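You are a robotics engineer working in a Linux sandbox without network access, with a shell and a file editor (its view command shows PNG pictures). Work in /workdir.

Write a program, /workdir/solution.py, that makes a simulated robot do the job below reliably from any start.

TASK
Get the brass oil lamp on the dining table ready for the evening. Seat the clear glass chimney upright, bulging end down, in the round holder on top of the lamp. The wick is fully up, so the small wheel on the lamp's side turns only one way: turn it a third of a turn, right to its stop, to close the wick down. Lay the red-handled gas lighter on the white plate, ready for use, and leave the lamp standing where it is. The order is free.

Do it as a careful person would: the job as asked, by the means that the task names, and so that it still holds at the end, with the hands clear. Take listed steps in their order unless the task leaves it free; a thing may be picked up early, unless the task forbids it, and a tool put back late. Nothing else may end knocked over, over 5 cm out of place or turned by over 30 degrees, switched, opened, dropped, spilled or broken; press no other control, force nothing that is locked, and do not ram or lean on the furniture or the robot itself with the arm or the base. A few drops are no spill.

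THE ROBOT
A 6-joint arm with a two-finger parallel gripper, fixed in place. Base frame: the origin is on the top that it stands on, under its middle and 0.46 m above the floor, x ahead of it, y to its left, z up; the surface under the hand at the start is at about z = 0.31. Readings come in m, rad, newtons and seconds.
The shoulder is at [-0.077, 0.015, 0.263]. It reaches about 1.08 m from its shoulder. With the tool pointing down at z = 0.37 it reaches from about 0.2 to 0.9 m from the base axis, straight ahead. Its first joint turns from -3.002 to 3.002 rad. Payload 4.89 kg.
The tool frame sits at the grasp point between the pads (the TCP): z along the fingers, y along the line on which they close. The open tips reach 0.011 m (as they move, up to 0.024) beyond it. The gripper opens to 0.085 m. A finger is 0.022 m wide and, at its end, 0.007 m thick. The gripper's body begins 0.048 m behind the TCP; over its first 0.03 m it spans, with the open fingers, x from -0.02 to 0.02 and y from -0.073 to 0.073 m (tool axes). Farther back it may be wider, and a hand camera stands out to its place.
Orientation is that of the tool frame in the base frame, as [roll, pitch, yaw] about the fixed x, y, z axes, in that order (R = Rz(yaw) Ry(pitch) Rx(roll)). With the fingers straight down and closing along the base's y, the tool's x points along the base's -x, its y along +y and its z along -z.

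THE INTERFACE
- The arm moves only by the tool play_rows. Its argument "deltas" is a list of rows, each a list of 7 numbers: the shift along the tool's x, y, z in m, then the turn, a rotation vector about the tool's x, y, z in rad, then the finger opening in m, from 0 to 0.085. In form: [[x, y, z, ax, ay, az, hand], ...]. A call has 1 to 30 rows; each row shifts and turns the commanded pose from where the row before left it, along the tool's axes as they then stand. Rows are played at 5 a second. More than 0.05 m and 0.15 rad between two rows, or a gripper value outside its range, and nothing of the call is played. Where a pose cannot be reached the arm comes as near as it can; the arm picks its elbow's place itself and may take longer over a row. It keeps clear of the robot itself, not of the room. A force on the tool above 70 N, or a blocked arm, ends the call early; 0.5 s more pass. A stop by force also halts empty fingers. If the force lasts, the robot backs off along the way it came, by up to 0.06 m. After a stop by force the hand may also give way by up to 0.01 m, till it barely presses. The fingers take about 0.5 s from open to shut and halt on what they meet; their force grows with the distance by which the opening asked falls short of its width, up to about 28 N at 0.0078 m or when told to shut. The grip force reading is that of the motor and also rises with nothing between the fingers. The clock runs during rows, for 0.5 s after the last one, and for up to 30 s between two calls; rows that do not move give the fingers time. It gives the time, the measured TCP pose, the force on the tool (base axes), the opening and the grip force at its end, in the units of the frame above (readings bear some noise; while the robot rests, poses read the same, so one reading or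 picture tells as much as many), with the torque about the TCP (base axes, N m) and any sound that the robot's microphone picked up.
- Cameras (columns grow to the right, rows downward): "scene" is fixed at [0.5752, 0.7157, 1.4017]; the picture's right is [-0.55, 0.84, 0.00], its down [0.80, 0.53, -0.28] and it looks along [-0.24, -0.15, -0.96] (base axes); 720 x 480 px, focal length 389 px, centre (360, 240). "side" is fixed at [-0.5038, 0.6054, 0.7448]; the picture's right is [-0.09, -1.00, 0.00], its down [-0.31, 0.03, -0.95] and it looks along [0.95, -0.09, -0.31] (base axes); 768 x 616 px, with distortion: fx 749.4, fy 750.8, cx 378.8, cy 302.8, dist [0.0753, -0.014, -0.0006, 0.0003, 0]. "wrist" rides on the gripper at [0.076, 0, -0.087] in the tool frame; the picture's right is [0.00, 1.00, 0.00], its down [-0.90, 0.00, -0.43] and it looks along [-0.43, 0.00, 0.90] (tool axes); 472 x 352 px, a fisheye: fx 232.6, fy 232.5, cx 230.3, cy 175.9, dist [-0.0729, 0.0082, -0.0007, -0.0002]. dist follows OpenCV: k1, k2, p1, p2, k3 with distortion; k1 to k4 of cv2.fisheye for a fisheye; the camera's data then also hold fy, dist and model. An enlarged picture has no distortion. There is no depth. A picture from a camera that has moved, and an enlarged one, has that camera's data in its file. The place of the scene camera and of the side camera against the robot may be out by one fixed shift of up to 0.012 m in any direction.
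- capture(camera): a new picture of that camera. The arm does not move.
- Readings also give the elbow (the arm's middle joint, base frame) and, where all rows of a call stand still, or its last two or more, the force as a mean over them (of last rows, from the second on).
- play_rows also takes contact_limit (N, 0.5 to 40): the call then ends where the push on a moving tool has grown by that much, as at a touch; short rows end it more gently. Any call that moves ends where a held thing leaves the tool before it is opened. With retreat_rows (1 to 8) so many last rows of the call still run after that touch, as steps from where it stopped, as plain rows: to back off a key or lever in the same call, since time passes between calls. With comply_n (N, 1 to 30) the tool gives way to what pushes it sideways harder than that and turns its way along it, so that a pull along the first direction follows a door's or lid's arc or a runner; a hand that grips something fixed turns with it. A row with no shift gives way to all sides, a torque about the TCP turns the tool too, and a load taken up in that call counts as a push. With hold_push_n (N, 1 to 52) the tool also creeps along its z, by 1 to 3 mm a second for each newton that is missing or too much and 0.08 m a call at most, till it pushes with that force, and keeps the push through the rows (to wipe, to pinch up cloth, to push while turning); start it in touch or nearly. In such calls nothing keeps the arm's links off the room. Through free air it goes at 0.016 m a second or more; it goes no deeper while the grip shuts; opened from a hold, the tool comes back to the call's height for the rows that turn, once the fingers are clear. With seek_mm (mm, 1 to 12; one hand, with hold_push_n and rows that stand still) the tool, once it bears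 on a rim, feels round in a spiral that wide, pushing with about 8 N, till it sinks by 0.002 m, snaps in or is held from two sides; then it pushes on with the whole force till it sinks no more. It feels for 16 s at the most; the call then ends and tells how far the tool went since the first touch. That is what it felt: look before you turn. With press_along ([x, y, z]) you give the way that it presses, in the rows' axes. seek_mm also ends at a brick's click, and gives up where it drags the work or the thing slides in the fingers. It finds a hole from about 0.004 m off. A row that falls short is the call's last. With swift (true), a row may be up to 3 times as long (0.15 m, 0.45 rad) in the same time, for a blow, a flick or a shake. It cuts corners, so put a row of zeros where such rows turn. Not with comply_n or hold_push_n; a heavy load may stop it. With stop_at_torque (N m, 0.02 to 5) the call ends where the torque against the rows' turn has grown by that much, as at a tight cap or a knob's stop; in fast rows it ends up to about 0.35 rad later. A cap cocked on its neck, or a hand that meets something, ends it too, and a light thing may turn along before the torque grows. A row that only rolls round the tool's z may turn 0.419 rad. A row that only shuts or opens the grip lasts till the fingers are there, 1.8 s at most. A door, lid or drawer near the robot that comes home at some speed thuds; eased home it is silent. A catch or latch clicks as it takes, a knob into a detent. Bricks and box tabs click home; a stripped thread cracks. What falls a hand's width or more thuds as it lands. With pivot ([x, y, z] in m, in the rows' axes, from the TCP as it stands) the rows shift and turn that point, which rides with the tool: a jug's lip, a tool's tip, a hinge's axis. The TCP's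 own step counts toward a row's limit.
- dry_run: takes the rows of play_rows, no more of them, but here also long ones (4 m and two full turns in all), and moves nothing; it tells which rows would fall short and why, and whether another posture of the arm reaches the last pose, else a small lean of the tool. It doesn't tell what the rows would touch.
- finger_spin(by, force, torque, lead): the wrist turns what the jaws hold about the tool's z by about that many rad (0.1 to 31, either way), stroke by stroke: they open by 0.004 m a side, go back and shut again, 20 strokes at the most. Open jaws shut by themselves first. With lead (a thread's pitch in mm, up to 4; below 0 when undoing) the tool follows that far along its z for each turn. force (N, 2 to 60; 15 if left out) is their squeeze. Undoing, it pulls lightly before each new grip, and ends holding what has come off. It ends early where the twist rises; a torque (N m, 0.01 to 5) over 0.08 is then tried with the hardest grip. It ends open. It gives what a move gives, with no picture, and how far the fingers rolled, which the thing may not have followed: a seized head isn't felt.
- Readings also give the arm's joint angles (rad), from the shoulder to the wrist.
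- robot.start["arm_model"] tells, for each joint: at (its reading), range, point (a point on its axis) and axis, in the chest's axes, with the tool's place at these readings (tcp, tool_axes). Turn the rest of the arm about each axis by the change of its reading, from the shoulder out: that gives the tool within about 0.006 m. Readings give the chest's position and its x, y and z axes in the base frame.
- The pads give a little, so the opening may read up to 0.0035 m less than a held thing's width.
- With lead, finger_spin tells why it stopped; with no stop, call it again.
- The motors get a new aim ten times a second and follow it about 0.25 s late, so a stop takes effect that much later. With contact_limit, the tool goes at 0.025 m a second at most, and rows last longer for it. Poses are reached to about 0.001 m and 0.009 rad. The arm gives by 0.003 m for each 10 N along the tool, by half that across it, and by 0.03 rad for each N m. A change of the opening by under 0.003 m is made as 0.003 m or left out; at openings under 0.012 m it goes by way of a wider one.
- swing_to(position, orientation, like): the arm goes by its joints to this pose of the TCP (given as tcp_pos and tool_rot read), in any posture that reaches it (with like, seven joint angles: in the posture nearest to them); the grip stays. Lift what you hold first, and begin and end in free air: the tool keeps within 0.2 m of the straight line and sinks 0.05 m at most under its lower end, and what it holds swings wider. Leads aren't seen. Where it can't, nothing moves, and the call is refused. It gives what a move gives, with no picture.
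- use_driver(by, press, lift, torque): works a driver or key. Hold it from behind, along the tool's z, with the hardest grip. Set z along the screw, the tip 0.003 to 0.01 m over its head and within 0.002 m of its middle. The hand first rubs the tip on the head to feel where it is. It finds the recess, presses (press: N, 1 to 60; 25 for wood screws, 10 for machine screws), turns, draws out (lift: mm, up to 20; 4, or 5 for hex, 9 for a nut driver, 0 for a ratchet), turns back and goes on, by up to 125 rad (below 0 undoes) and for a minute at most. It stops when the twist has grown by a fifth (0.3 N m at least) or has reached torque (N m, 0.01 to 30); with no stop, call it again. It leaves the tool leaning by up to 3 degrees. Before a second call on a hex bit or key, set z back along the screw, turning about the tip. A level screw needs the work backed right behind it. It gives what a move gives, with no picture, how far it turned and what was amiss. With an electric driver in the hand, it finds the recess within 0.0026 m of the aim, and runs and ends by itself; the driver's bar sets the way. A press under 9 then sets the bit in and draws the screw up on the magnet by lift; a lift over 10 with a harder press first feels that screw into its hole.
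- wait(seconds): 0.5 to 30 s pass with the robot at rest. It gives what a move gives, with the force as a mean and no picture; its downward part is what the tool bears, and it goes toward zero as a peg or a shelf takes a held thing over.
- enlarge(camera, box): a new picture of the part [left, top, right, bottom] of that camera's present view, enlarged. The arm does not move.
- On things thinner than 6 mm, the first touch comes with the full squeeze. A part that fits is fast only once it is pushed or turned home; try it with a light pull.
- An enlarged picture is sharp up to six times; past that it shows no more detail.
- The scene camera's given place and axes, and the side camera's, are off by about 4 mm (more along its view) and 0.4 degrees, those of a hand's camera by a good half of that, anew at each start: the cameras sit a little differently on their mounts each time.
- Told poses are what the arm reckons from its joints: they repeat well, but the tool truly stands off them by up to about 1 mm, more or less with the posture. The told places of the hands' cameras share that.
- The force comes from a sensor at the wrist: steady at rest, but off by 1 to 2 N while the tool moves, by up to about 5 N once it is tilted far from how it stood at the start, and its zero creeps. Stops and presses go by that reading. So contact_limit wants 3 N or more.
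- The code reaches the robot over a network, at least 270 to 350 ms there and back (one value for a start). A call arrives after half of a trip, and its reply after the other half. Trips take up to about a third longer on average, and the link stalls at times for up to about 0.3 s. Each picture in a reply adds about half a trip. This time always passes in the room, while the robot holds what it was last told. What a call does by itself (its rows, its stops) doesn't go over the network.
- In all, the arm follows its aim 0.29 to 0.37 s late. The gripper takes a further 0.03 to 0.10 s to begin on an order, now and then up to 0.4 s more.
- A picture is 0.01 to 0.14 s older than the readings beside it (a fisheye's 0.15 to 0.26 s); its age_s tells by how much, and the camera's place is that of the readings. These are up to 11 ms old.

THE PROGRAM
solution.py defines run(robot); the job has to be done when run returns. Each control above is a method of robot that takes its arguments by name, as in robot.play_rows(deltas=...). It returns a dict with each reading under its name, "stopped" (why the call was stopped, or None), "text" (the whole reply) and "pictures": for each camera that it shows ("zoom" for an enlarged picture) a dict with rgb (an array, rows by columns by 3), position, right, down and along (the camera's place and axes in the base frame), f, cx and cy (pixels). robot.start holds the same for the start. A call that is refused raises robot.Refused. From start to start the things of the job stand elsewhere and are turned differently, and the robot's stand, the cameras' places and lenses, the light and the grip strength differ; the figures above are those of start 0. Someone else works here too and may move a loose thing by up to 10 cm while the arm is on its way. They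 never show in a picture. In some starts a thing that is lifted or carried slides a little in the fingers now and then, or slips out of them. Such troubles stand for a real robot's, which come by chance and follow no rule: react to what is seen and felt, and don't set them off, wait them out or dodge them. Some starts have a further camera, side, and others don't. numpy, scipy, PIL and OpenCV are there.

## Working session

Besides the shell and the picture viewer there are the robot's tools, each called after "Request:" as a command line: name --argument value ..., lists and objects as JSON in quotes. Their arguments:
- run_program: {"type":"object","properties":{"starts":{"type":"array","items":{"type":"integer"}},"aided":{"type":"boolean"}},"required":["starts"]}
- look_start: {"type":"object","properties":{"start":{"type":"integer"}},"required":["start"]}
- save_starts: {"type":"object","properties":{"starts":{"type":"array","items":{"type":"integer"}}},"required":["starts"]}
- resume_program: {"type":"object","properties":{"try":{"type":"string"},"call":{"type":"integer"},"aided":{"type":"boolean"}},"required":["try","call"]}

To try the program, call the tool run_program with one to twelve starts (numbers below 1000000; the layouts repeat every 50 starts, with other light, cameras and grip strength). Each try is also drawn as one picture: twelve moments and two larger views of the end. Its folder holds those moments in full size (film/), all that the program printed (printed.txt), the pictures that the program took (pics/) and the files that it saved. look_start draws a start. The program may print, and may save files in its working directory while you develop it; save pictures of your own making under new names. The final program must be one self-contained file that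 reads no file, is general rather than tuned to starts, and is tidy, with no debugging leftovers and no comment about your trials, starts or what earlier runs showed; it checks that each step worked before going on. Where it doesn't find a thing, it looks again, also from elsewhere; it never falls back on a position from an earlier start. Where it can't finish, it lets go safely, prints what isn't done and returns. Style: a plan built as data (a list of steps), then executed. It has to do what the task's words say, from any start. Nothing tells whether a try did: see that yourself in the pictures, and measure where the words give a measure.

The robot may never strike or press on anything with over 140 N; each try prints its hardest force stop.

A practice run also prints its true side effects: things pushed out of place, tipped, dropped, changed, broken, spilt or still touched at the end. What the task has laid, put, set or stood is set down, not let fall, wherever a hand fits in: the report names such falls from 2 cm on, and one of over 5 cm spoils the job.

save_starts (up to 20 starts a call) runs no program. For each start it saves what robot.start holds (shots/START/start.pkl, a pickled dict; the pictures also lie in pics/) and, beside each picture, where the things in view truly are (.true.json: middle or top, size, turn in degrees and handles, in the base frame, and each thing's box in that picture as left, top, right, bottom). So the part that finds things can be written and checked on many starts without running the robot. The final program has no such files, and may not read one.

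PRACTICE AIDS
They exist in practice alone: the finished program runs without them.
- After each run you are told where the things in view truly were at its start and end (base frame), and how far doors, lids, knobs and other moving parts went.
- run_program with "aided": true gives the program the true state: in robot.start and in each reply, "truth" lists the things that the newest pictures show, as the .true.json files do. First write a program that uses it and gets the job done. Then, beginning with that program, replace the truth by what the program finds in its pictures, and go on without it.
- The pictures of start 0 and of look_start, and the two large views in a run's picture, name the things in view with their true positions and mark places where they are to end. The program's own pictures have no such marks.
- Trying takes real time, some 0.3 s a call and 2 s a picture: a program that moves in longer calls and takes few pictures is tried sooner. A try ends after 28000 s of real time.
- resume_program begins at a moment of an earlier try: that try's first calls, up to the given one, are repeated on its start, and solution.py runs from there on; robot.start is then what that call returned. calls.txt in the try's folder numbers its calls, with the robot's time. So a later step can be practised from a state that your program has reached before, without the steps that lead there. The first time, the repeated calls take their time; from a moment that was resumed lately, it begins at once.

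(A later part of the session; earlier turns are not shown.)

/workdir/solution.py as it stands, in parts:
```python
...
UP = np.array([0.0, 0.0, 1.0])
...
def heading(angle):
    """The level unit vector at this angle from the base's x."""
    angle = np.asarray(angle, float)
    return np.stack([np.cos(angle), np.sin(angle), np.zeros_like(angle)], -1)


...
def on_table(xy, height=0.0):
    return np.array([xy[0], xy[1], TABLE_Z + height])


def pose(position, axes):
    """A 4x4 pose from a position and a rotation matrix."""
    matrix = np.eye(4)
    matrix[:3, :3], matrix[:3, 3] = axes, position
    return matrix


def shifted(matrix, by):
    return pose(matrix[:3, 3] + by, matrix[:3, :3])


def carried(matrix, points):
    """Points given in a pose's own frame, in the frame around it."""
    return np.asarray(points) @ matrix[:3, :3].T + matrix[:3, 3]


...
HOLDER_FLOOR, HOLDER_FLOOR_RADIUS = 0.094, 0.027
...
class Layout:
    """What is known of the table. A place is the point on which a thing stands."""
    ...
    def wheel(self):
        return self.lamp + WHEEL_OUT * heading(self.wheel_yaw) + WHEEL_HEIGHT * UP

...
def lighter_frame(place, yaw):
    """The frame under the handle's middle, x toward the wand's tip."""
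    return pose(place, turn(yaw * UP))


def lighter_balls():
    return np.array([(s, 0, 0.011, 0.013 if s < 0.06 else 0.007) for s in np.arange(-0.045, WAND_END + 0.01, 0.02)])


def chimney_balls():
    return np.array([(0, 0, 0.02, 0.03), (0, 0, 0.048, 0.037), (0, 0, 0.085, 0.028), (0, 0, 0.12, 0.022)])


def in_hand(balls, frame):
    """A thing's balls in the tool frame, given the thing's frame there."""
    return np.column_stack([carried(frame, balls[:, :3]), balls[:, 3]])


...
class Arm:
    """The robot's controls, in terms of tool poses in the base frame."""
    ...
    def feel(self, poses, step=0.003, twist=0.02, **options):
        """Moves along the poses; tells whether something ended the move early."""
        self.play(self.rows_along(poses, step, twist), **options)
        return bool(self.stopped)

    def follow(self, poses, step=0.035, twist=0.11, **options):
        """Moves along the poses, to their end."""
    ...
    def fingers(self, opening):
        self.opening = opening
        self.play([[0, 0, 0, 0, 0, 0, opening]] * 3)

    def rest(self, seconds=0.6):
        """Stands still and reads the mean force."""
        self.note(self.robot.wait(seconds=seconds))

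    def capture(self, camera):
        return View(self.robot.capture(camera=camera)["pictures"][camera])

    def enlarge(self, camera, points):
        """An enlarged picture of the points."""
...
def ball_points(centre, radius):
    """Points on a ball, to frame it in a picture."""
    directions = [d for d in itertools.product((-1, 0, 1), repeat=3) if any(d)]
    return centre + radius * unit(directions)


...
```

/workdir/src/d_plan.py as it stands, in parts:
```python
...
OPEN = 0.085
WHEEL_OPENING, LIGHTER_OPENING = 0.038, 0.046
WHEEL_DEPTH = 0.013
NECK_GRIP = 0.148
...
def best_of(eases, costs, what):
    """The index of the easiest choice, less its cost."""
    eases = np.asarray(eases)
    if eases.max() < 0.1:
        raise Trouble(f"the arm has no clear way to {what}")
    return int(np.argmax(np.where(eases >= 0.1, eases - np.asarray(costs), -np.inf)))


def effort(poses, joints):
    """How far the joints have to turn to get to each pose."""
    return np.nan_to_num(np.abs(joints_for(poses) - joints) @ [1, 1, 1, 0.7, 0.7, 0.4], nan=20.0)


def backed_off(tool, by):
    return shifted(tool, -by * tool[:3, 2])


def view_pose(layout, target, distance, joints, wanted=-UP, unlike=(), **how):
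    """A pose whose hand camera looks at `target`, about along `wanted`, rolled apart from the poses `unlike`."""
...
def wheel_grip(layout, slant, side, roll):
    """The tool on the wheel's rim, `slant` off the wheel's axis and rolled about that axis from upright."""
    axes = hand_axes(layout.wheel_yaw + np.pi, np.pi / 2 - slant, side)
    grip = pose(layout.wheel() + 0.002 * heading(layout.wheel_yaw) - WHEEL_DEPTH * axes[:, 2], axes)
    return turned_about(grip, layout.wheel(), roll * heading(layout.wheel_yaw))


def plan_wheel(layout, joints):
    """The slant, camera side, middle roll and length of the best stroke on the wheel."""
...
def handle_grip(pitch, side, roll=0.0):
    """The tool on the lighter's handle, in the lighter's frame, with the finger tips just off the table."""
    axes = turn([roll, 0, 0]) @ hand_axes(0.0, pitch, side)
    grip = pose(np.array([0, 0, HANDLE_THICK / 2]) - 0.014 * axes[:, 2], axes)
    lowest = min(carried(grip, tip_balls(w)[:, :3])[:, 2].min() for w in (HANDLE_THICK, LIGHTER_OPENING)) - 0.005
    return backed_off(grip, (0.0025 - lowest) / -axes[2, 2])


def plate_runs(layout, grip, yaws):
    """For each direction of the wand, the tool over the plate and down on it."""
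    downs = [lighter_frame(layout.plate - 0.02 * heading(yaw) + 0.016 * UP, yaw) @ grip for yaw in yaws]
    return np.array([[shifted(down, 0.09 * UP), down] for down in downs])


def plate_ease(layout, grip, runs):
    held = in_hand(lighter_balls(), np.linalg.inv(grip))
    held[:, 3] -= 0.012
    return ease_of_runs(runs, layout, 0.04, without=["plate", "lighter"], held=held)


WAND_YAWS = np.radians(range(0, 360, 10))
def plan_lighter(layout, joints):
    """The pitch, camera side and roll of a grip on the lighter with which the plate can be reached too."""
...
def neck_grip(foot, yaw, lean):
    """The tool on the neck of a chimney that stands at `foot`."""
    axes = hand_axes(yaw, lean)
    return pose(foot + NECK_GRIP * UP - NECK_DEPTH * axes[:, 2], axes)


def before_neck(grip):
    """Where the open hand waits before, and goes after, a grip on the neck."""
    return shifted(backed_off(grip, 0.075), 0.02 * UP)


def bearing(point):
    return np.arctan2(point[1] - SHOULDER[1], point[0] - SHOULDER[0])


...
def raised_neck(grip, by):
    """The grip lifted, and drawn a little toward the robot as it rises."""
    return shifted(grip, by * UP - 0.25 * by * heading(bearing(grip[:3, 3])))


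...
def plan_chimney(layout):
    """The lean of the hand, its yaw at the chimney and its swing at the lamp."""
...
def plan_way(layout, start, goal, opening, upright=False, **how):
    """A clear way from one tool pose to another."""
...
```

View /workdir/m.png

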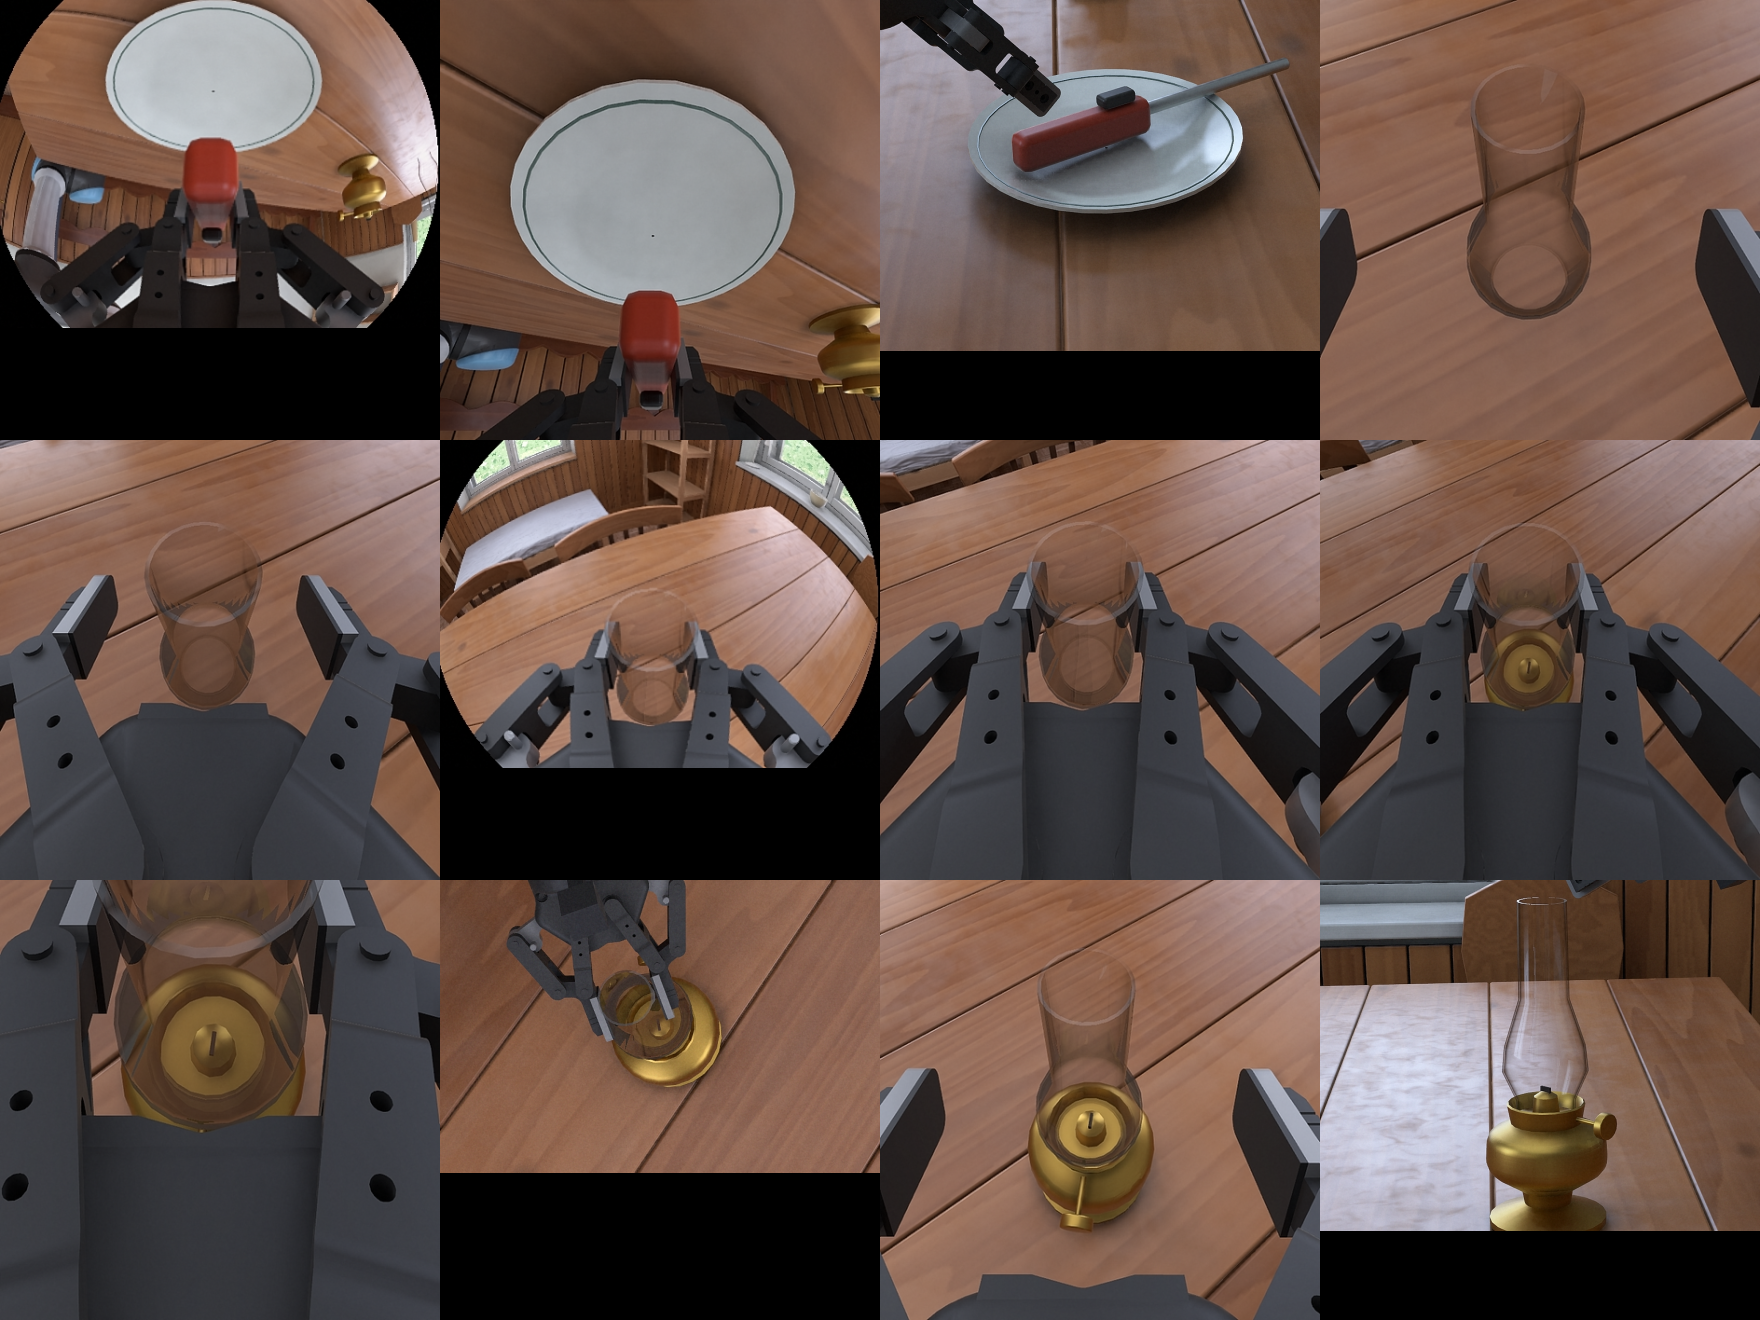

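```bash
cd /workdir; sed -i 's/WHEEL_DEPTH = 0.013/WHEEL_DEPTH = 0.012/; s/layout.plate - 0.02 \* heading(yaw) + 0.016 \* UP/layout.plate - 0.033 * heading(yaw) + 0.02 * UP/; s/np.array(\[0, 0, HANDLE_THICK \/ 2\]) - 0.014/np.array([-0.007, 0, HANDLE_THICK \/ 2]) - 0.014/' src/d_plan.py
cat > exp2.py <<'E'
import json
def run(robot):
    arm=Arm(robot); arm.reply=robot.start
    T={}
    def upd():
        for x in arm.reply['truth']: T[x['name']]=x
    upd()
    g=T['oil lamp gallery']['top']
    a=90 if g[1]>0 else -45
    L=Layout((heading(np.radians(a))[:2],0.243))
    def sync():
        upd(); l=T['gas lighter']; ly=np.radians(l['yaw']); w=T['wick wheel']
        L.lamp=on_table(T['oil lamp gallery']['top']); L.wheel_yaw=np.arctan2(-w['axis'][1],-w['axis'][0]); L.chimney=on_table(T['lamp chimney']['centre'])
        L.lighter=on_table(l['centre'])-0.07*heading(ly); L.lighter_yaw=ly; L.plate=on_table(T['side plate']['centre'])
    sync()
    orig=arm.note
    def note(r):
        orig(r); arm.reply=r; old={k:dict(v) for k,v in T.items()}; upd()
        for k in ('lamp chimney','gas lighter','side plate'):
            if arm.width>0.044 and np.linalg.norm(np.subtract(old[k]['centre'],T[k]['centre']))>0.01: print('MOVED',k,old[k]['centre'],T[k]['centre'],old[k]['yaw'],T[k]['yaw'],'t',r['clock'],'tcp',r['tcp_pos'])
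    arm.note=note
    shots=[]
    def shot(tag,v):
        shots.append(dict(tag=tag,view=vars(v),tool=arm.tool.copy(),truth=json.loads(json.dumps(T))))
    def say(s):
        print(s,'t',arm.reply['clock'],'w',arm.width,'stop',arm.stopped,'wheel',T['wick wheel']['now'],T['oil lamp gallery']['top'],T['oil lamp gallery']['yaw'])
    def go(goal,**how): arm.follow(plan_way(L,arm.tool,goal,arm.opening,**how))
    try:
        shot('s_lamp',arm.enlarge('scene',ball_points(L.lamp+0.07*UP,0.1))); shot('s_chim',arm.enlarge('scene',ball_points(L.chimney+0.09*UP,0.1)))
        seen=[]
        for wanted in (-UP,-UP):
            p=view_pose(L,L.lamp+0.1*UP,0.21,arm.joints,wanted,seen); seen.append(p); go(p)
            shot('lamp',arm.enlarge('wrist',ball_points(L.lamp+0.09*UP,0.085)))
        shot('lamp_wide',arm.capture('wrist')); sync()
        slant,side,roll,stroke=plan_wheel(L,arm.joints)
        G=lambda r:wheel_grip(L,slant,side,r)
        arm.fingers(WHEEL_OPENING)
        go(backed_off(G(roll),0.05),without=['wheel']); shot('lamp_pre',arm.enlarge('wrist',ball_points(L.wheel(),0.05)))
        arm.follow([G(roll)],step=0.015)
        ax=heading(L.wheel_yaw)
        def rollnow(): return Rotation.from_matrix(arm.tool[:3,:3]@G(0)[:3,:3].T).as_rotvec()@ax
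        def tq():
            v=[]
            for _ in range(3):
                arm.rest(0.5); v.append((arm.torque+np.cross(arm.tool[:3,3]-L.wheel(),arm.force))@ax)
            return np.round(v,2)
        total=0
        while total<np.radians(135):
            arm.follow([G(r) for r in np.linspace(rollnow(),roll-stroke/2,7)[1:]])
            arm.fingers(0.0); r0=rollnow(); print(' grip',arm.width,tq())
            for n in range(5):
                end=min(roll+stroke/2,r0+np.radians(136)-total)
                if end-rollnow()<0.02: break
                arm.feel([G(r) for r in np.linspace(rollnow(),end,7)[1:]],twist=0.03,stop_at_torque=0.1); s=arm.stopped
                print('  total %.1f'%np.degrees(total+rollnow()-r0),'wheel',T['wick wheel']['now'],s and s[:50],tq(),np.round(arm.force,1))
                if not s: break
            total+=rollnow()-r0
            arm.fingers(WHEEL_OPENING)
        say('wheel done')
        arm.follow([G(roll)]); arm.follow([backed_off(G(roll),0.05)]); arm.fingers(OPEN)
        for n in range(2):
            sync(); old=L.lighter; pitch,side,roll=plan_lighter(L,arm.joints)
            grip=lighter_frame(L.lighter,L.lighter_yaw)@handle_grip(pitch,side,roll)
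            go(backed_off(grip,0.07)); shot('li_wide',arm.capture('wrist')); shot('li',arm.enlarge('wrist',ball_points(L.lighter+0.02*heading(L.lighter_yaw),0.09)))
            sync()
            if np.linalg.norm(old-L.lighter)<0.005: break
        arm.fingers(LIGHTER_OPENING); arm.follow([grip],step=0.015); arm.fingers(0.0); say('grip'); 
        arm.follow([shifted(grip,0.04*UP)],step=0.015); shot('li_held',arm.capture('wrist')); print(T['gas lighter'])
        H=handle_grip(pitch,side); runs=plate_runs(L,H,WAND_YAWS); k=best_of(plate_ease(L,H,runs),0.1*effort(runs[:,0],arm.joints),'plate')
        held=in_hand(lighter_balls(),np.linalg.inv(H)); L.lighter=None
        go(runs[k][0],held=held); shot('pl_wide',arm.capture('wrist')); shot('pl',arm.enlarge('wrist',ball_points(L.plate,0.12))); print(T['gas lighter'])
        sync(); L.lighter=None; runs=plate_runs(L,H,WAND_YAWS)
        arm.follow([runs[k][0],shifted(runs[k][1],0.015*UP)],step=0.015)
        arm.feel([shifted(runs[k][1],-0.015*UP)],step=0.002,contact_limit=3); say('touch'); print(arm.tool[:3,3]-runs[k][1][:3,3],T['gas lighter'])
        arm.fingers(0.04); print(T['gas lighter']); arm.follow([backed_off(arm.tool,0.07)],step=0.02); arm.fingers(OPEN); shot('li_done',arm.capture('wrist'))
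        for n in range(2):
            sync(); old=L.chimney
            lean,yaw,swing=plan_chimney(L); grip=neck_grip(L.chimney,yaw,lean)
            go(before_neck(grip)); shot('ch_wide',arm.capture('wrist')); shot('ch',arm.enlarge('wrist',ball_points(L.chimney+0.11*UP,0.075))); sync()
            if np.linalg.norm(old-L.chimney)<0.005: break
        arm.follow([backed_off(grip,0.045),grip],step=0.015)
        arm.fingers(0.0); say('grip')
        arm.follow([shifted(grip,0.01*UP),raised_neck(grip,0.14)],step=0.02); print(T['lamp chimney'])
        C=np.linalg.inv(grip)@pose(L.chimney,np.eye(3)); L.chimney=None
        heldpts=lambda:carried(arm.tool@C,np.vstack([ball_points(0.18*UP,0.027),ball_points(0.04*UP,0.05)]))
        shot('ch_held',arm.enlarge('wrist',heldpts()))
        seat=L.lamp+HOLDER_FLOOR*UP; down=neck_grip(seat,bearing(seat)+swing,lean)
        go(shifted(down,0.045*UP),upright=True,held=in_hand(chimney_balls(),C)); print(T['lamp chimney'])
        shot('ch_over',arm.enlarge('wrist',heldpts())); shot('lamp_thru',arm.enlarge('wrist',ball_points(L.lamp+0.1*UP,0.055)))
        arm.follow([shifted(down,0.02*UP)],step=0.01)
        arm.feel([shifted(down,-0.006*UP)],step=0.002,contact_limit=3); say('touch'); print(arm.tool[:3,3]-down[:3,3],T['lamp chimney'])
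        arm.fingers(OPEN)
        arm.follow([backed_off(down,0.045),before_neck(down)],step=0.02); shot('ch_done',arm.enlarge('wrist',ball_points(seat+0.1*UP,0.085))); print(T['lamp chimney'])
    except Trouble as e: print('TROUBLE',e,arm.reply['text'],T)
    import pickle; pickle.dump(shots,open('shots.pkl','wb'))
E
cat src/[a-e]_*.py exp2.py > solution.py
```

```text
(no output)
```

Request:
run_program --starts '[8,11,19,21,29,33]' --aided true

```text
start 8: the program ran to its end; ended at 272 s after 158 calls; force stops 0; side effects: none; picture: runs/006_start8/film.png
truly, at the start (base frame, m): lamp chimney middle [0.525, 0.49, 0.4], turned 53.0 degrees; oil lamp gallery top [0.551, 0.648, 0.404], turned -51.0 degrees; wick wheel middle [0.591, 0.6, 0.408], turned to 120.0 degrees (shut 0.0, open 120.0); gas lighter middle [0.425, 0.82, 0.324], turned 0.0 degrees; side plate middle [0.313, 0.669, 0.322], turned -18.0 degrees
truly, at the end (base frame, m): lamp chimney middle [0.554, 0.647, 0.495], turned 64.0 degrees; oil lamp gallery top [0.553, 0.647, 0.404], turned -52.0 degrees; wick wheel middle [0.591, 0.598, 0.408], turned to 0.0 degrees (shut 0.0, open 120.0); gas lighter middle [0.343, 0.645, 0.34], turned -40.0 degrees; side plate middle [0.313, 0.669, 0.322], turned -18.0 degrees; oil lamp middle [0.553, 0.647, 0.363], turned -52.0 degrees; lighter trigger middle [0.312, 0.671, 0.361], slid to -0.0 (shut 0.0, open 0.006)
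truly, parts that move: wick wheel turns from 0 (shut) to 120 (open) degrees: 120 at the start, -0 to 120 on the way, 0 at the end; lighter trigger slides from 0 (shut) to 6 (open) mm: -0 at the start, -0 to -0 on the way, -0 at the end
wheel 0.4 stopped in row 4: the torque grew by the amount as [-0.06 -0.05 -0.04] [ 1.7  1.2 -1.4]
 grip 0.0215 [-0.06 -0.06 -0.07]
  total 130.5 wheel 1.3 stopped in row 4: the torque grew by the amount as [-0.09 -0.07 -0.05] [ 0.4  0.4 -1.6]
  total 132.5 wheel 1.0 stopped in row 5: the torque grew by the amount as [-0.07 -0.08 -0.12] [ 1.4  0.5 -1.1]
  total 134.1 wheel 0.1 stopped in row 4: the torque grew by the amount as [-0.06 -0.13 -0.06] [ 1.5  0.5 -1.2]
  total 134.6 wheel 0.1 stopped in row 4: the torque grew by the amount as [-0.02  0.   -0.03] [ 1.2  0.8 -1.2]
  total 135.4 wheel -0.0 None [-0.23 -0.19 -0.23] [-0.5  0.6 -1.1]
wheel done t 205.5 w 0.0385 stop None wheel 0.0 [0.553, 0.647, 0.404] -52.0
grip t 222.6 w 0.022 stop None wheel 0.0 [0.553, 0.647, 0.404] -52.0
{'name': 'gas lighter', 'centre': [0.425, 0.82, 0.363], 'size': [0.25, 0.022, 0.028], 'yaw': 0.0, 'tilt': 1, 'foot_top_z': [0.348, 0.379]}
{'name': 'gas lighter', 'centre': [0.341, 0.645, 0.435], 'size': [0.25, 0.022, 0.028], 'yaw': -40.0, 'tilt': 0, 'foot_top_z': [0.42, 0.449]}
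touch t 234.9 w 0.022 stop stopped in row 10: the force on the tool changed by as much as was asked; the commanded pose now lies on the row's line, as far along as the tool got wheel 0.0 [0.553, 0.647, 0.404] -52.0
[0.00076866 0.00034051 0.00203368] {'name': 'gas lighter', 'centre': [0.342, 0.646, 0.346], 'size': [0.25, 0.022, 0.028], 'yaw': -40.0, 'tilt': 0, 'foot_top_z': [0.331, 0.361]}
{'name': 'gas lighter', 'centre': [0.343, 0.645, 0.34], 'size': [0.25, 0.022, 0.028], 'yaw': -40.0, 'tilt': 3, 'foot_top_z': [0.32, 0.361]}
grip t 254.1 w 0.0408 stop None wheel 0.0 [0.553, 0.647, 0.404] -52.0
{'name': 'lamp chimney', 'centre': [0.501, 0.465, 0.54], 'size': [0.072, 0.072, 0.18], 'yaw': 52.0, 'tilt': 1, 'foot_top_z': [0.45, 0.631]}
{'name': 'lamp chimney', 'centre': [0.553, 0.648, 0.54], 'size': [0.072, 0.072, 0.18], 'yaw': 64.0, 'tilt': 0, 'foot_top_z': [0.449, 0.63]}
touch t 266.6 w 0.0408 stop stopped in row 14: the force on the tool changed by as much as was asked; the commanded pose now lies on the row's line, as far along as the tool got wheel 0.0 [0.553, 0.647, 0.404] -52.0
[2.73633228e-05 8.36076991e-05 7.79270691e-04] {'name': 'lamp chimney', 'centre': [0.553, 0.647, 0.495], 'size': [0.072, 0.072, 0.18], 'yaw': 64.0, 'tilt': 0, 'foot_top_z': [0.405, 0.586]}
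{'name': 'lamp chimney', 'centre': [0.554, 0.647, 0.495], 'size': [0.072, 0.072, 0.18], 'yaw': 64.0, 'tilt': 0, 'foot_top_z': [0.405, 0.585]}

start 11: the program ran to its end; ended at 346 s after 205 calls; force stops 0; side effects: none; picture: runs/006_start11/film.png
truly, at the start (base frame, m): lamp chimney middle [0.767, 0.731, 0.4], turned 77.0 degrees; oil lamp gallery top [0.478, 0.588, 0.404], turned -27.0 degrees; wick wheel middle [0.534, 0.56, 0.408], turned to 120.0 degrees (shut 0.0, open 120.0); gas lighter middle [0.477, 0.783, 0.324], turned 7.0 degrees; side plate middle [0.126, 0.568, 0.322], turned 148.0 degrees
truly, at the end (base frame, m): lamp chimney middle [0.478, 0.587, 0.495], turned 82.0 degrees; oil lamp gallery top [0.477, 0.586, 0.404], turned -25.0 degrees; wick wheel middle [0.534, 0.56, 0.408], turned to 0.1 degrees (shut 0.0, open 120.0); gas lighter middle [0.149, 0.539, 0.34], turned -50.0 degrees; side plate middle [0.126, 0.568, 0.322], turned 148.0 degrees; oil lamp middle [0.477, 0.586, 0.363], turned -25.0 degrees; lighter trigger middle [0.123, 0.569, 0.361], slid to -0.0 (shut 0.0, open 0.006)
truly, parts that move: wick wheel turns from 0 (shut) to 120 (open) degrees: 120 at the start, 0 to 120 on the way, 0.1 at the end; lighter trigger slides from 0 (shut) to 6 (open) mm: -0 at the start, -0 to -0 on the way, -0 at the end
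rew by the amount as [-0.04 -0.02 -0.02] [ 1.4 -0.2 -0.4]
  total 133.4 wheel 0.2 stopped in row 4: the torque grew by the amount as [-0.07 -0.08 -0.07] [ 1.6  0.2 -0.8]
  total 133.8 wheel 0.1 stopped in row 3: the torque grew by the amount as [-0.04  0.02  0.  ] [ 1.2  0.2 -1.3]
  total 134.3 wheel 0.1 stopped in row 4: the torque grew by the amount as [-0.04 -0.02  0.  ] [ 2.1 -0.2 -1.2]
 grip 0.0215 [-0.11 -0.09 -0.06]
  total 134.5 wheel 0.1 stopped in row 3: the torque grew by the amount as [-0.03 -0.07 -0.07] [ 0.1  0.6 -0.9]
  total 135.0 wheel 0.1 stopped in row 1: the torque grew by the amount as [-0.08 -0.09 -0.09] [ 1.6 -0.1 -1.1]
wheel done t 272.4 w 0.0383 stop None wheel 0.1 [0.477, 0.586, 0.404] -25.0
grip t 289.8 w 0.022 stop None wheel 0.1 [0.477, 0.586, 0.404] -25.0
{'name': 'gas lighter', 'centre': [0.475, 0.784, 0.364], 'size': [0.25, 0.022, 0.028], 'yaw': 8.0, 'tilt': 1, 'foot_top_z': [0.349, 0.379]}
{'name': 'gas lighter', 'centre': [0.149, 0.54, 0.426], 'size': [0.25, 0.022, 0.028], 'yaw': -50.0, 'tilt': 4, 'foot_top_z': [0.404, 0.449]}
touch t 302.6 w 0.022 stop stopped in row 10: the force on the tool changed by as much as was asked; the commanded pose now lies on the row's line, as far along as the tool got wheel 0.1 [0.477, 0.586, 0.404] -25.0
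[-0.00034175 -0.00034533  0.00253035] {'name': 'gas lighter', 'centre': [0.149, 0.539, 0.341], 'size': [0.25, 0.022, 0.028], 'yaw': -50.0, 'tilt': 3, 'foot_top_z': [0.32, 0.361]}
{'name': 'gas lighter', 'centre': [0.149, 0.539, 0.34], 'size': [0.25, 0.022, 0.028], 'yaw': -50.0, 'tilt': 3, 'foot_top_z': [0.32, 0.361]}
grip t 326.9 w 0.038 stop None wheel 0.1 [0.477, 0.586, 0.404] -25.0
{'name': 'lamp chimney', 'centre': [0.741, 0.704, 0.532], 'size': [0.072, 0.072, 0.18], 'yaw': 78.0, 'tilt': 3, 'foot_top_z': [0.44, 0.625]}
{'name': 'lamp chimney', 'centre': [0.477, 0.584, 0.532], 'size': [0.072, 0.072, 0.18], 'yaw': 82.0, 'tilt': 3, 'foot_top_z': [0.439, 0.624]}
touch t 340.7 w 0.0377 stop stopped in row 9: the force on the tool changed by as much as was asked; the commanded pose now lies on the row's line, as far along as the tool got wheel 0.1 [0.477, 0.586, 0.404] -25.0
[-0.00018389 -0.00045995  0.0092    ] {'name': 'lamp chimney', 'centre': [0.476, 0.583, 0.496], 'size': [0.072, 0.072, 0.18], 'yaw': 82.0, 'tilt': 3, 'foot_top_z': [0.404, 0.588]}
{'name': 'lamp chimney', 'centre': [0.478, 0.587, 0.495], 'size': [0.072, 0.072, 0.18], 'yaw': 82.0, 'tilt': 0, 'foot_top_z': [0.405, 0.585]}

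start 19: the program ran to its end; ended at 1433 s after 997 calls; force stops 0; side effects: none; picture: runs/006_start19/film.png
truly, at the start (base frame, m): lamp chimney middle [0.588, 0.563, 0.4], turned -50.0 degrees; oil lamp gallery top [0.45, 0.65, 0.404], turned -90.0 degrees; wick wheel middle [0.45, 0.588, 0.408], turned to 120.0 degrees (shut 0.0, open 120.0); gas lighter middle [0.459, 0.753, 0.324], turned 168.0 degrees; side plate middle [0.338, 0.46, 0.322], turned 91.0 degrees
truly, at the end (base frame, m): lamp chimney middle [0.577, 0.559, 0.4], turned -55.0 degrees; oil lamp gallery top [0.443, 0.643, 0.404], turned -83.0 degrees; wick wheel middle [0.45, 0.581, 0.408], turned to 0.1 degrees (shut 0.0, open 120.0); gas lighter middle [0.302, 0.473, 0.34], turned 160.0 degrees; side plate middle [0.338, 0.46, 0.322], turned 91.0 degrees; oil lamp middle [0.443, 0.643, 0.363], turned -83.0 degrees; lighter trigger middle [0.34, 0.459, 0.361], slid to -0.0 (shut 0.0, open 0.006)
truly, parts that move: wick wheel turns from 0 (shut) to 120 (open) degrees: 120 at the start, 0 to 120 on the way, 0.1 at the end; lighter trigger slides from 0 (shut) to 6 (open) mm: -0 at the start, -0 to -0 on the way, -0 at the end
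0.302, 0.473, 0.43], 'size': [0.25, 0.022, 0.028], 'yaw': 160.0, 'tilt': 0, 'foot_top_z': [0.416, 0.445]}
touch t 1407.5 w 0.0221 stop stopped in row 9: the force on the tool changed by as much as was asked; the commanded pose now lies on the row's line, as far along as the tool got wheel 0.1 [0.443, 0.643, 0.404] -83.0
[-0.0001877  -0.00011919  0.00527087] {'name': 'gas lighter', 'centre': [0.302, 0.473, 0.34], 'size': [0.25, 0.022, 0.028], 'yaw': 160.0, 'tilt': 3, 'foot_top_z': [0.32, 0.361]}
{'name': 'gas lighter', 'centre': [0.302, 0.473, 0.34], 'size': [0.25, 0.022, 0.028], 'yaw': 160.0, 'tilt': 3, 'foot_top_z': [0.32, 0.361]}
grip t 1430.9 w 0.0393 stop None wheel 0.1 [0.443, 0.643, 0.404] -83.0
TROUBLE the arm was stopped: stopped in row 8: the held thing left the tool; the commanded pose is now the measured one clock: 1433.1
tcp_pos: [0.5688, 0.5427, 0.564]
tool_rot: [3.138, -0.958, 0.997]
ft_force: [0.5, 1.5, -1.0]
torque: [-0.04, 0.02, 0.02]
grip_width: 0.0
finger_force: 35.3
joint angles: [0.51, 0.197, 0.0, 1.515, 2.611, 1.182, 2.847]
elbow: [0.1291, 0.047, 0.6799]
joints allow a turn about the tool's z of: [0.175, -5.76]
chest position: [0.0002, 0.0001, 0.263]
chest axes: [[1.0, 0.0, 0.0], [0.0, 1.0, 0.0], [0.0, 0.0, 1.0]]
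stopped in row 8: the held thing left the tool; the commanded pose is now the measured one {'lamp chimney': {'name': 'lamp chimney', 'centre': [0.577, 0.56, 0.4], 'size': [0.072, 0.072, 0.18], 'yaw': -55.0, 'tilt': 1, 'foot_top_z': [0.31, 0.491]}, 'oil lamp gallery': {'name': 'oil lamp gallery', 'top': [0.443, 0.643, 0.404], 'size': [0.008, 0.008], 'yaw': -83.0}, 'wick wheel': {'name': 'wick wheel', 'centre': [0.45, 0.581, 0.408], 'handles': [[0.45, 0.579, 0.408]], 'moves': 'turns', 'axis': [-0.12, 0.99, 0.0], 'pivot': [0.45, 0.583, 0.408], 'now': 0.1, 'shut_open': [0.0, 120.0]}, 'gas lighter': {'name': 'gas lighter', 'centre': [0.302, 0.473, 0.34], 'size': [0.25, 0.022, 0.028], 'yaw': 160.0, 'tilt': 3, 'foot_top_z': [0.32, 0.361]}, 'side plate': {'name': 'side plate', 'centre': [0.338, 0.46, 0.322], 'size': [0.2, 0.2, 0.024], 'yaw': 91.0, 'tilt': 0, 'foot_top_z': [0.31, 0.335]}, 'oil lamp': {'name': 'oil lamp', 'centre': [0.443, 0.643, 0.363], 'size': [0.1, 0.1, 0.107], 'yaw': -83.0, 'tilt': 0, 'foot_top_z': [0.31, 0.417]}, 'lighter trigger': {'name': 'lighter trigger', 'centre': [0.34, 0.459, 0.361], 'handles': [[0.339, 0.459, 0.366]], 'moves': 'slides', 'axis': [0.04, -0.02, -1.0], 'now': -0.0, 'shut_open': [0.0, 0.006]}}

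start 21: the program ran to its end; ended at 213 s after 123 calls; force stops 0; side effects: none; picture: runs/006_start21/film.png
truly, at the start (base frame, m): lamp chimney middle [0.196, -0.863, 0.4], turned 149.0 degrees; oil lamp gallery top [0.378, -0.318, 0.404], turned 77.0 degrees; wick wheel middle [0.392, -0.258, 0.408], turned to 120.0 degrees (shut 0.0, open 120.0); gas lighter middle [0.554, -0.441, 0.324], turned 13.0 degrees; side plate middle [0.547, -0.103, 0.322], turned -8.0 degrees
truly, at the end (base frame, m): lamp chimney middle [0.377, -0.317, 0.495], turned 159.0 degrees; oil lamp gallery top [0.378, -0.316, 0.404], turned 77.0 degrees; wick wheel middle [0.392, -0.256, 0.408], turned to 0.4 degrees (shut 0.0, open 120.0); gas lighter middle [0.58, -0.075, 0.339], turned 40.0 degrees; side plate middle [0.547, -0.103, 0.322], turned -8.0 degrees; oil lamp middle [0.378, -0.316, 0.363], turned 77.0 degrees; lighter trigger middle [0.548, -0.1, 0.359], slid to -0.0 (shut 0.0, open 0.006)
truly, parts that move: wick wheel turns from 0 (shut) to 120 (open) degrees: 120 at the start, 0.3 to 120 on the way, 0.4 at the end; lighter trigger slides from 0 (shut) to 6 (open) mm: -0 at the start, -0 to -0 on the way, -0 at the end
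mount as [0.07 0.04 0.02] [-0.6 -0.3 -0.1]
 grip 0.0216 [-0.08 -0.06 -0.06]
  total 128.3 wheel 1.4 stopped in row 4: the torque grew by the amount as [-0.09 -0.12 -0.12] [-1.  1.  0.]
  total 130.3 wheel 1.7 stopped in row 5: the torque grew by the amount as [-0.13 -0.11 -0.14] [-1.   1.1 -0.2]
  total 132.8 wheel 0.9 stopped in row 5: the torque grew by the amount as [-0.14 -0.08 -0.11] [-0.8  0.7 -0.2]
  total 134.4 wheel 0.7 stopped in row 4: the torque grew by the amount as [-0.09 -0.05 -0.06] [-1.   0.6 -0. ]
  total 135.3 wheel 0.3 stopped in row 4: the torque grew by the amount as [-0.02 -0.04  0.  ] [-0.2  0.5  0. ]
wheel done t 141.5 w 0.0388 stop None wheel 0.4 [0.378, -0.316, 0.404] 77.0
grip t 157.8 w 0.022 stop None wheel 0.4 [0.378, -0.316, 0.404] 77.0
{'name': 'gas lighter', 'centre': [0.554, -0.441, 0.364], 'size': [0.25, 0.022, 0.028], 'yaw': 13.0, 'tilt': 0, 'foot_top_z': [0.35, 0.379]}
{'name': 'gas lighter', 'centre': [0.574, -0.079, 0.435], 'size': [0.25, 0.022, 0.028], 'yaw': 40.0, 'tilt': 0, 'foot_top_z': [0.421, 0.449]}
touch t 170.6 w 0.022 stop stopped in row 10: the force on the tool changed by as much as was asked; the commanded pose now lies on the row's line, as far along as the tool got wheel 0.4 [0.378, -0.316, 0.404] 77.0
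[8.41777725e-04 1.15043875e-05 1.77086505e-03] {'name': 'gas lighter', 'centre': [0.576, -0.079, 0.346], 'size': [0.25, 0.022, 0.028], 'yaw': 40.0, 'tilt': 0, 'foot_top_z': [0.332, 0.36]}
{'name': 'gas lighter', 'centre': [0.58, -0.075, 0.339], 'size': [0.25, 0.022, 0.028], 'yaw': 40.0, 'tilt': 4, 'foot_top_z': [0.321, 0.358]}
grip t 192.7 w 0.0392 stop None wheel 0.4 [0.378, -0.316, 0.404] 77.0
{'name': 'lamp chimney', 'centre': [0.191, -0.829, 0.54], 'size': [0.072, 0.072, 0.18], 'yaw': 148.0, 'tilt': 0, 'foot_top_z': [0.449, 0.63]}
{'name': 'lamp chimney', 'centre': [0.379, -0.317, 0.54], 'size': [0.072, 0.072, 0.18], 'yaw': 160.0, 'tilt': 0, 'foot_top_z': [0.45, 0.63]}
touch t 208.5 w 0.0392 stop stopped in row 13: the force on the tool changed by as much as was asked; the commanded pose now lies on the row's line, as far along as the tool got wheel 0.4 [0.378, -0.316, 0.404] 77.0
[-0.00040646 -0.00024877  0.00097927] {'name': 'lamp chimney', 'centre': [0.377, -0.317, 0.495], 'size': [0.072, 0.072, 0.18], 'yaw': 159.0, 'tilt': 0, 'foot_top_z': [0.405, 0.585]}
{'name': 'lamp chimney', 'centre': [0.377, -0.317, 0.495], 'size': [0.072, 0.072, 0.18], 'yaw': 159.0, 'tilt': 0, 'foot_top_z': [0.405, 0.585]}

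start 29: the program ran to its end; ended at 111 s after 58 calls; force stops 0; side effects: lighter is still touched; picture: runs/006_start29/film.png
truly, at the start (base frame, m): lamp chimney middle [0.486, 0.603, 0.4], turned -177.0 degrees; oil lamp gallery top [0.124, 0.709, 0.404], turned -60.0 degrees; wick wheel middle [0.155, 0.655, 0.408], turned to 120.0 degrees (shut 0.0, open 120.0); gas lighter middle [0.374, 0.867, 0.324], turned -102.0 degrees; side plate middle [0.039, 0.433, 0.322], turned 7.0 degrees; oil lamp middle [0.124, 0.709, 0.363], turned -60.0 degrees
truly, at the end (base frame, m): lamp chimney middle [0.486, 0.603, 0.4], turned -177.0 degrees; oil lamp gallery top [0.125, 0.71, 0.404], turned -60.0 degrees; wick wheel middle [0.156, 0.656, 0.408], turned to -0.0 degrees (shut 0.0, open 120.0); gas lighter middle [0.037, 0.472, 0.504], turned -128.0 degrees; side plate middle [0.039, 0.433, 0.322], turned 7.0 degrees; lighter trigger middle [0.062, 0.505, 0.522], slid to -0.0 (shut 0.0, open 0.006); oil lamp middle [0.125, 0.71, 0.363], turned -60.0 degrees
truly, parts that move: wick wheel turns from 0 (shut) to 120 (open) degrees: 120 at the start, -0 to 120 on the way, -0 at the end; lighter trigger slides from 0 (shut) to 6 (open) mm: -0 at the start, -0 to -0 on the way, -0 at the end
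 grip 0.0216 [-0.02 -0.04 -0.02]
  total 1.7 wheel 118.2 stopped in row 4: the torque grew by the amount as [-0.13 -0.12 -0.13] [ 2.4 -0.7  0.9]
  total 45.8 wheel 74.3 None [0.19 0.19 0.2 ] [-0.6 -0.9 -0.8]
 grip 0.0216 [-0.03 -0.06 -0.04]
  total 90.9 wheel 26.9 None [0.23 0.23 0.25] [-0.4 -0.9 -0.9]
 grip 0.0216 [-0.04 -0.04 -0.04]
  total 135.9 wheel -0.0 None [0.08 0.1  0.1 ] [-0.5 -1.5 -0.5]
wheel done t 87.2 w 0.0374 stop None wheel -0.0 [0.125, 0.71, 0.404] -60.0
grip t 104.2 w 0.022 stop None wheel -0.0 [0.125, 0.71, 0.404] -60.0
{'name': 'gas lighter', 'centre': [0.372, 0.868, 0.364], 'size': [0.25, 0.022, 0.028], 'yaw': -103.0, 'tilt': 12, 'foot_top_z': [0.348, 0.38]}
TROUBLE the arm fell short of its aim clock: 111.2
tcp_pos: [0.074, 0.5201, 0.5179]
tool_rot: [-3.112, 0.683, -2.197]
ft_force: [-1.4, -1.2, -1.7]
torque: [0.23, -0.2, 0.03]
grip_width: 0.022
finger_force: 21.0
joint angles: [1.436, -0.206, 0.0, 1.854, 2.258, 1.901, 0.398]
elbow: [0.0409, -0.0851, 0.679]
out of reach, approached as far as the arm can: row 18 (row 18: the arm would meet the robot's body; short by 0.018 m and 0.017 rad)
joints allow a turn about the tool's z of: [2.618, -3.316]
chest position: [-0.0001, -0.0001, 0.2629]
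chest axes: [[1.0, 0.0, 0.0], [0.0, 1.0, 0.0], [0.0, 0.0, 1.0]] {'lamp chimney': {'name': 'lamp chimney', 'centre': [0.486, 0.603, 0.4], 'size': [0.072, 0.072, 0.18], 'yaw': -177.0, 'tilt': 0, 'foot_top_z': [0.31, 0.49]}, 'oil lamp gallery': {'name': 'oil lamp gallery', 'top': [0.125, 0.71, 0.404], 'size': [0.008, 0.008], 'yaw': -60.0}, 'wick wheel': {'name': 'wick wheel', 'centre': [0.156, 0.656, 0.408], 'handles': [[0.157, 0.655, 0.408]], 'moves': 'turns', 'axis': [-0.49, 0.87, 0.0], 'pivot': [0.155, 0.658, 0.408], 'now': -0.0, 'shut_open': [0.0, 120.0]}, 'gas lighter': {'name': 'gas lighter', 'centre': [0.037, 0.472, 0.504], 'size': [0.25, 0.022, 0.028], 'yaw': -128.0, 'tilt': 2, 'foot_top_z': [0.488, 0.521]}, 'side plate': {'name': 'side plate', 'centre': [0.039, 0.433, 0.322], 'size': [0.2, 0.2, 0.024], 'yaw': 7.0, 'tilt': 0, 'foot_top_z': [0.31, 0.335]}, 'oil lamp': {'name': 'oil lamp', 'centre': [0.125, 0.71, 0.363], 'size': [0.1, 0.1, 0.107], 'yaw': -60.0, 'tilt': 0, 'foot_top_z': [0.31, 0.417]}, 'lighter trigger': {'name': 'lighter trigger', 'centre': [0.062, 0.505, 0.522], 'handles': [[0.062, 0.505, 0.527]], 'moves': 'slides', 'axis': [0.01, -0.03, -1.0], 'now': -0.0, 'shut_open': [0.0, 0.006]}}

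start 33: the program ran to its end; ended at 271 s after 167 calls; force stops 0; side effects: none; picture: runs/006_start33/film.png
truly, at the start (base frame, m): lamp chimney middle [0.608, 0.462, 0.4], turned -48.0 degrees; oil lamp gallery top [0.491, 0.648, 0.404], turned -17.0 degrees; wick wheel middle [0.551, 0.63, 0.408], turned to 120.0 degrees (shut 0.0, open 120.0); gas lighter middle [0.425, 0.82, 0.324], turned 0.0 degrees; side plate middle [0.156, 0.583, 0.322], turned -108.0 degrees
truly, at the end (base frame, m): lamp chimney middle [0.492, 0.648, 0.495], turned -26.0 degrees; oil lamp gallery top [0.492, 0.647, 0.404], turned -16.0 degrees; wick wheel middle [0.552, 0.629, 0.408], turned to 0.0 degrees (shut 0.0, open 120.0); gas lighter middle [0.182, 0.554, 0.34], turned -50.0 degrees; side plate middle [0.156, 0.583, 0.322], turned -108.0 degrees; oil lamp middle [0.492, 0.647, 0.363], turned -16.0 degrees; lighter trigger middle [0.157, 0.586, 0.361], slid to -0.0 (shut 0.0, open 0.006)
truly, parts that move: wick wheel turns from 0 (shut) to 120 (open) degrees: 120 at the start, 0 to 120 on the way, 0 at the end; lighter trigger slides from 0 (shut) to 6 (open) mm: -0 at the start, -0 to -0 on the way, -0 at the end
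orque grew by the amount as [0.07 0.06 0.07] [ 0.9 -0.8  0.2]
  total 131.2 wheel 1.2 stopped in row 4: the torque grew by the amount as [0.07 0.09 0.08] [-0.2 -0.2  0.4]
  total 132.7 wheel 0.5 stopped in row 4: the torque grew by the amount as [ 0.   -0.    0.01] [0.2 0.  0.1]
  total 133.7 wheel 0.6 stopped in row 4: the torque grew by the amount as [0.07 0.04 0.05] [ 0.3 -0.   0.1]
  total 134.7 wheel 0.1 stopped in row 4: the torque grew by the amount as [0.06 0.07 0.07] [ 0.6  0.5 -0.1]
 grip 0.0215 [ 0.    0.03 -0.  ]
  total 135.1 wheel 0.0 stopped in row 1: the torque grew by the amount as [-0.05 -0.02 -0.02] [0.2 0.2 0.1]
wheel done t 203.3 w 0.0385 stop None wheel -0.0 [0.492, 0.647, 0.404] -16.0
grip t 221.2 w 0.0218 stop None wheel -0.0 [0.492, 0.647, 0.404] -16.0
{'name': 'gas lighter', 'centre': [0.425, 0.819, 0.365], 'size': [0.25, 0.022, 0.028], 'yaw': 0.0, 'tilt': 0, 'foot_top_z': [0.35, 0.38]}
{'name': 'gas lighter', 'centre': [0.181, 0.555, 0.428], 'size': [0.25, 0.022, 0.028], 'yaw': -50.0, 'tilt': 3, 'foot_top_z': [0.406, 0.449]}
touch t 234.8 w 0.0218 stop stopped in row 10: the force on the tool changed by as much as was asked; the commanded pose now lies on the row's line, as far along as the tool got wheel -0.0 [0.492, 0.647, 0.404] -16.0
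[-0.0003457  -0.00040351  0.00194672] {'name': 'gas lighter', 'centre': [0.181, 0.555, 0.34], 'size': [0.25, 0.022, 0.028], 'yaw': -50.0, 'tilt': 3, 'foot_top_z': [0.32, 0.361]}
{'name': 'gas lighter', 'centre': [0.182, 0.554, 0.34], 'size': [0.25, 0.022, 0.028], 'yaw': -50.0, 'tilt': 5, 'foot_top_z': [0.32, 0.361]}
grip t 252.9 w 0.0407 stop None wheel -0.0 [0.492, 0.647, 0.404] -16.0
{'name': 'lamp chimney', 'centre': [0.583, 0.439, 0.539], 'size': [0.072, 0.072, 0.18], 'yaw': -47.0, 'tilt': 0, 'foot_top_z': [0.449, 0.629]}
{'name': 'lamp chimney', 'centre': [0.493, 0.648, 0.539], 'size': [0.072, 0.072, 0.18], 'yaw': -26.0, 'tilt': 0, 'foot_top_z': [0.448, 0.629]}
touch t 266.2 w 0.0407 stop stopped in row 14: the force on the tool changed by as much as was asked; the commanded pose now lies on the row's line, as far along as the tool got wheel 0.0 [0.492, 0.647, 0.404] -16.0
[-0.00051102 -0.00035033  0.00177927] {'name': 'lamp chimney', 'centre': [0.492, 0.647, 0.495], 'size': [0.072, 0.072, 0.18], 'yaw': -26.0, 'tilt': 0, 'foot_top_z': [0.405, 0.586]}
{'name': 'lamp chimney', 'centre': [0.492, 0.648, 0.495], 'size': [0.072, 0.072, 0.18], 'yaw': -26.0, 'tilt': 0, 'foot_top_z': [0.405, 0.585]}
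```

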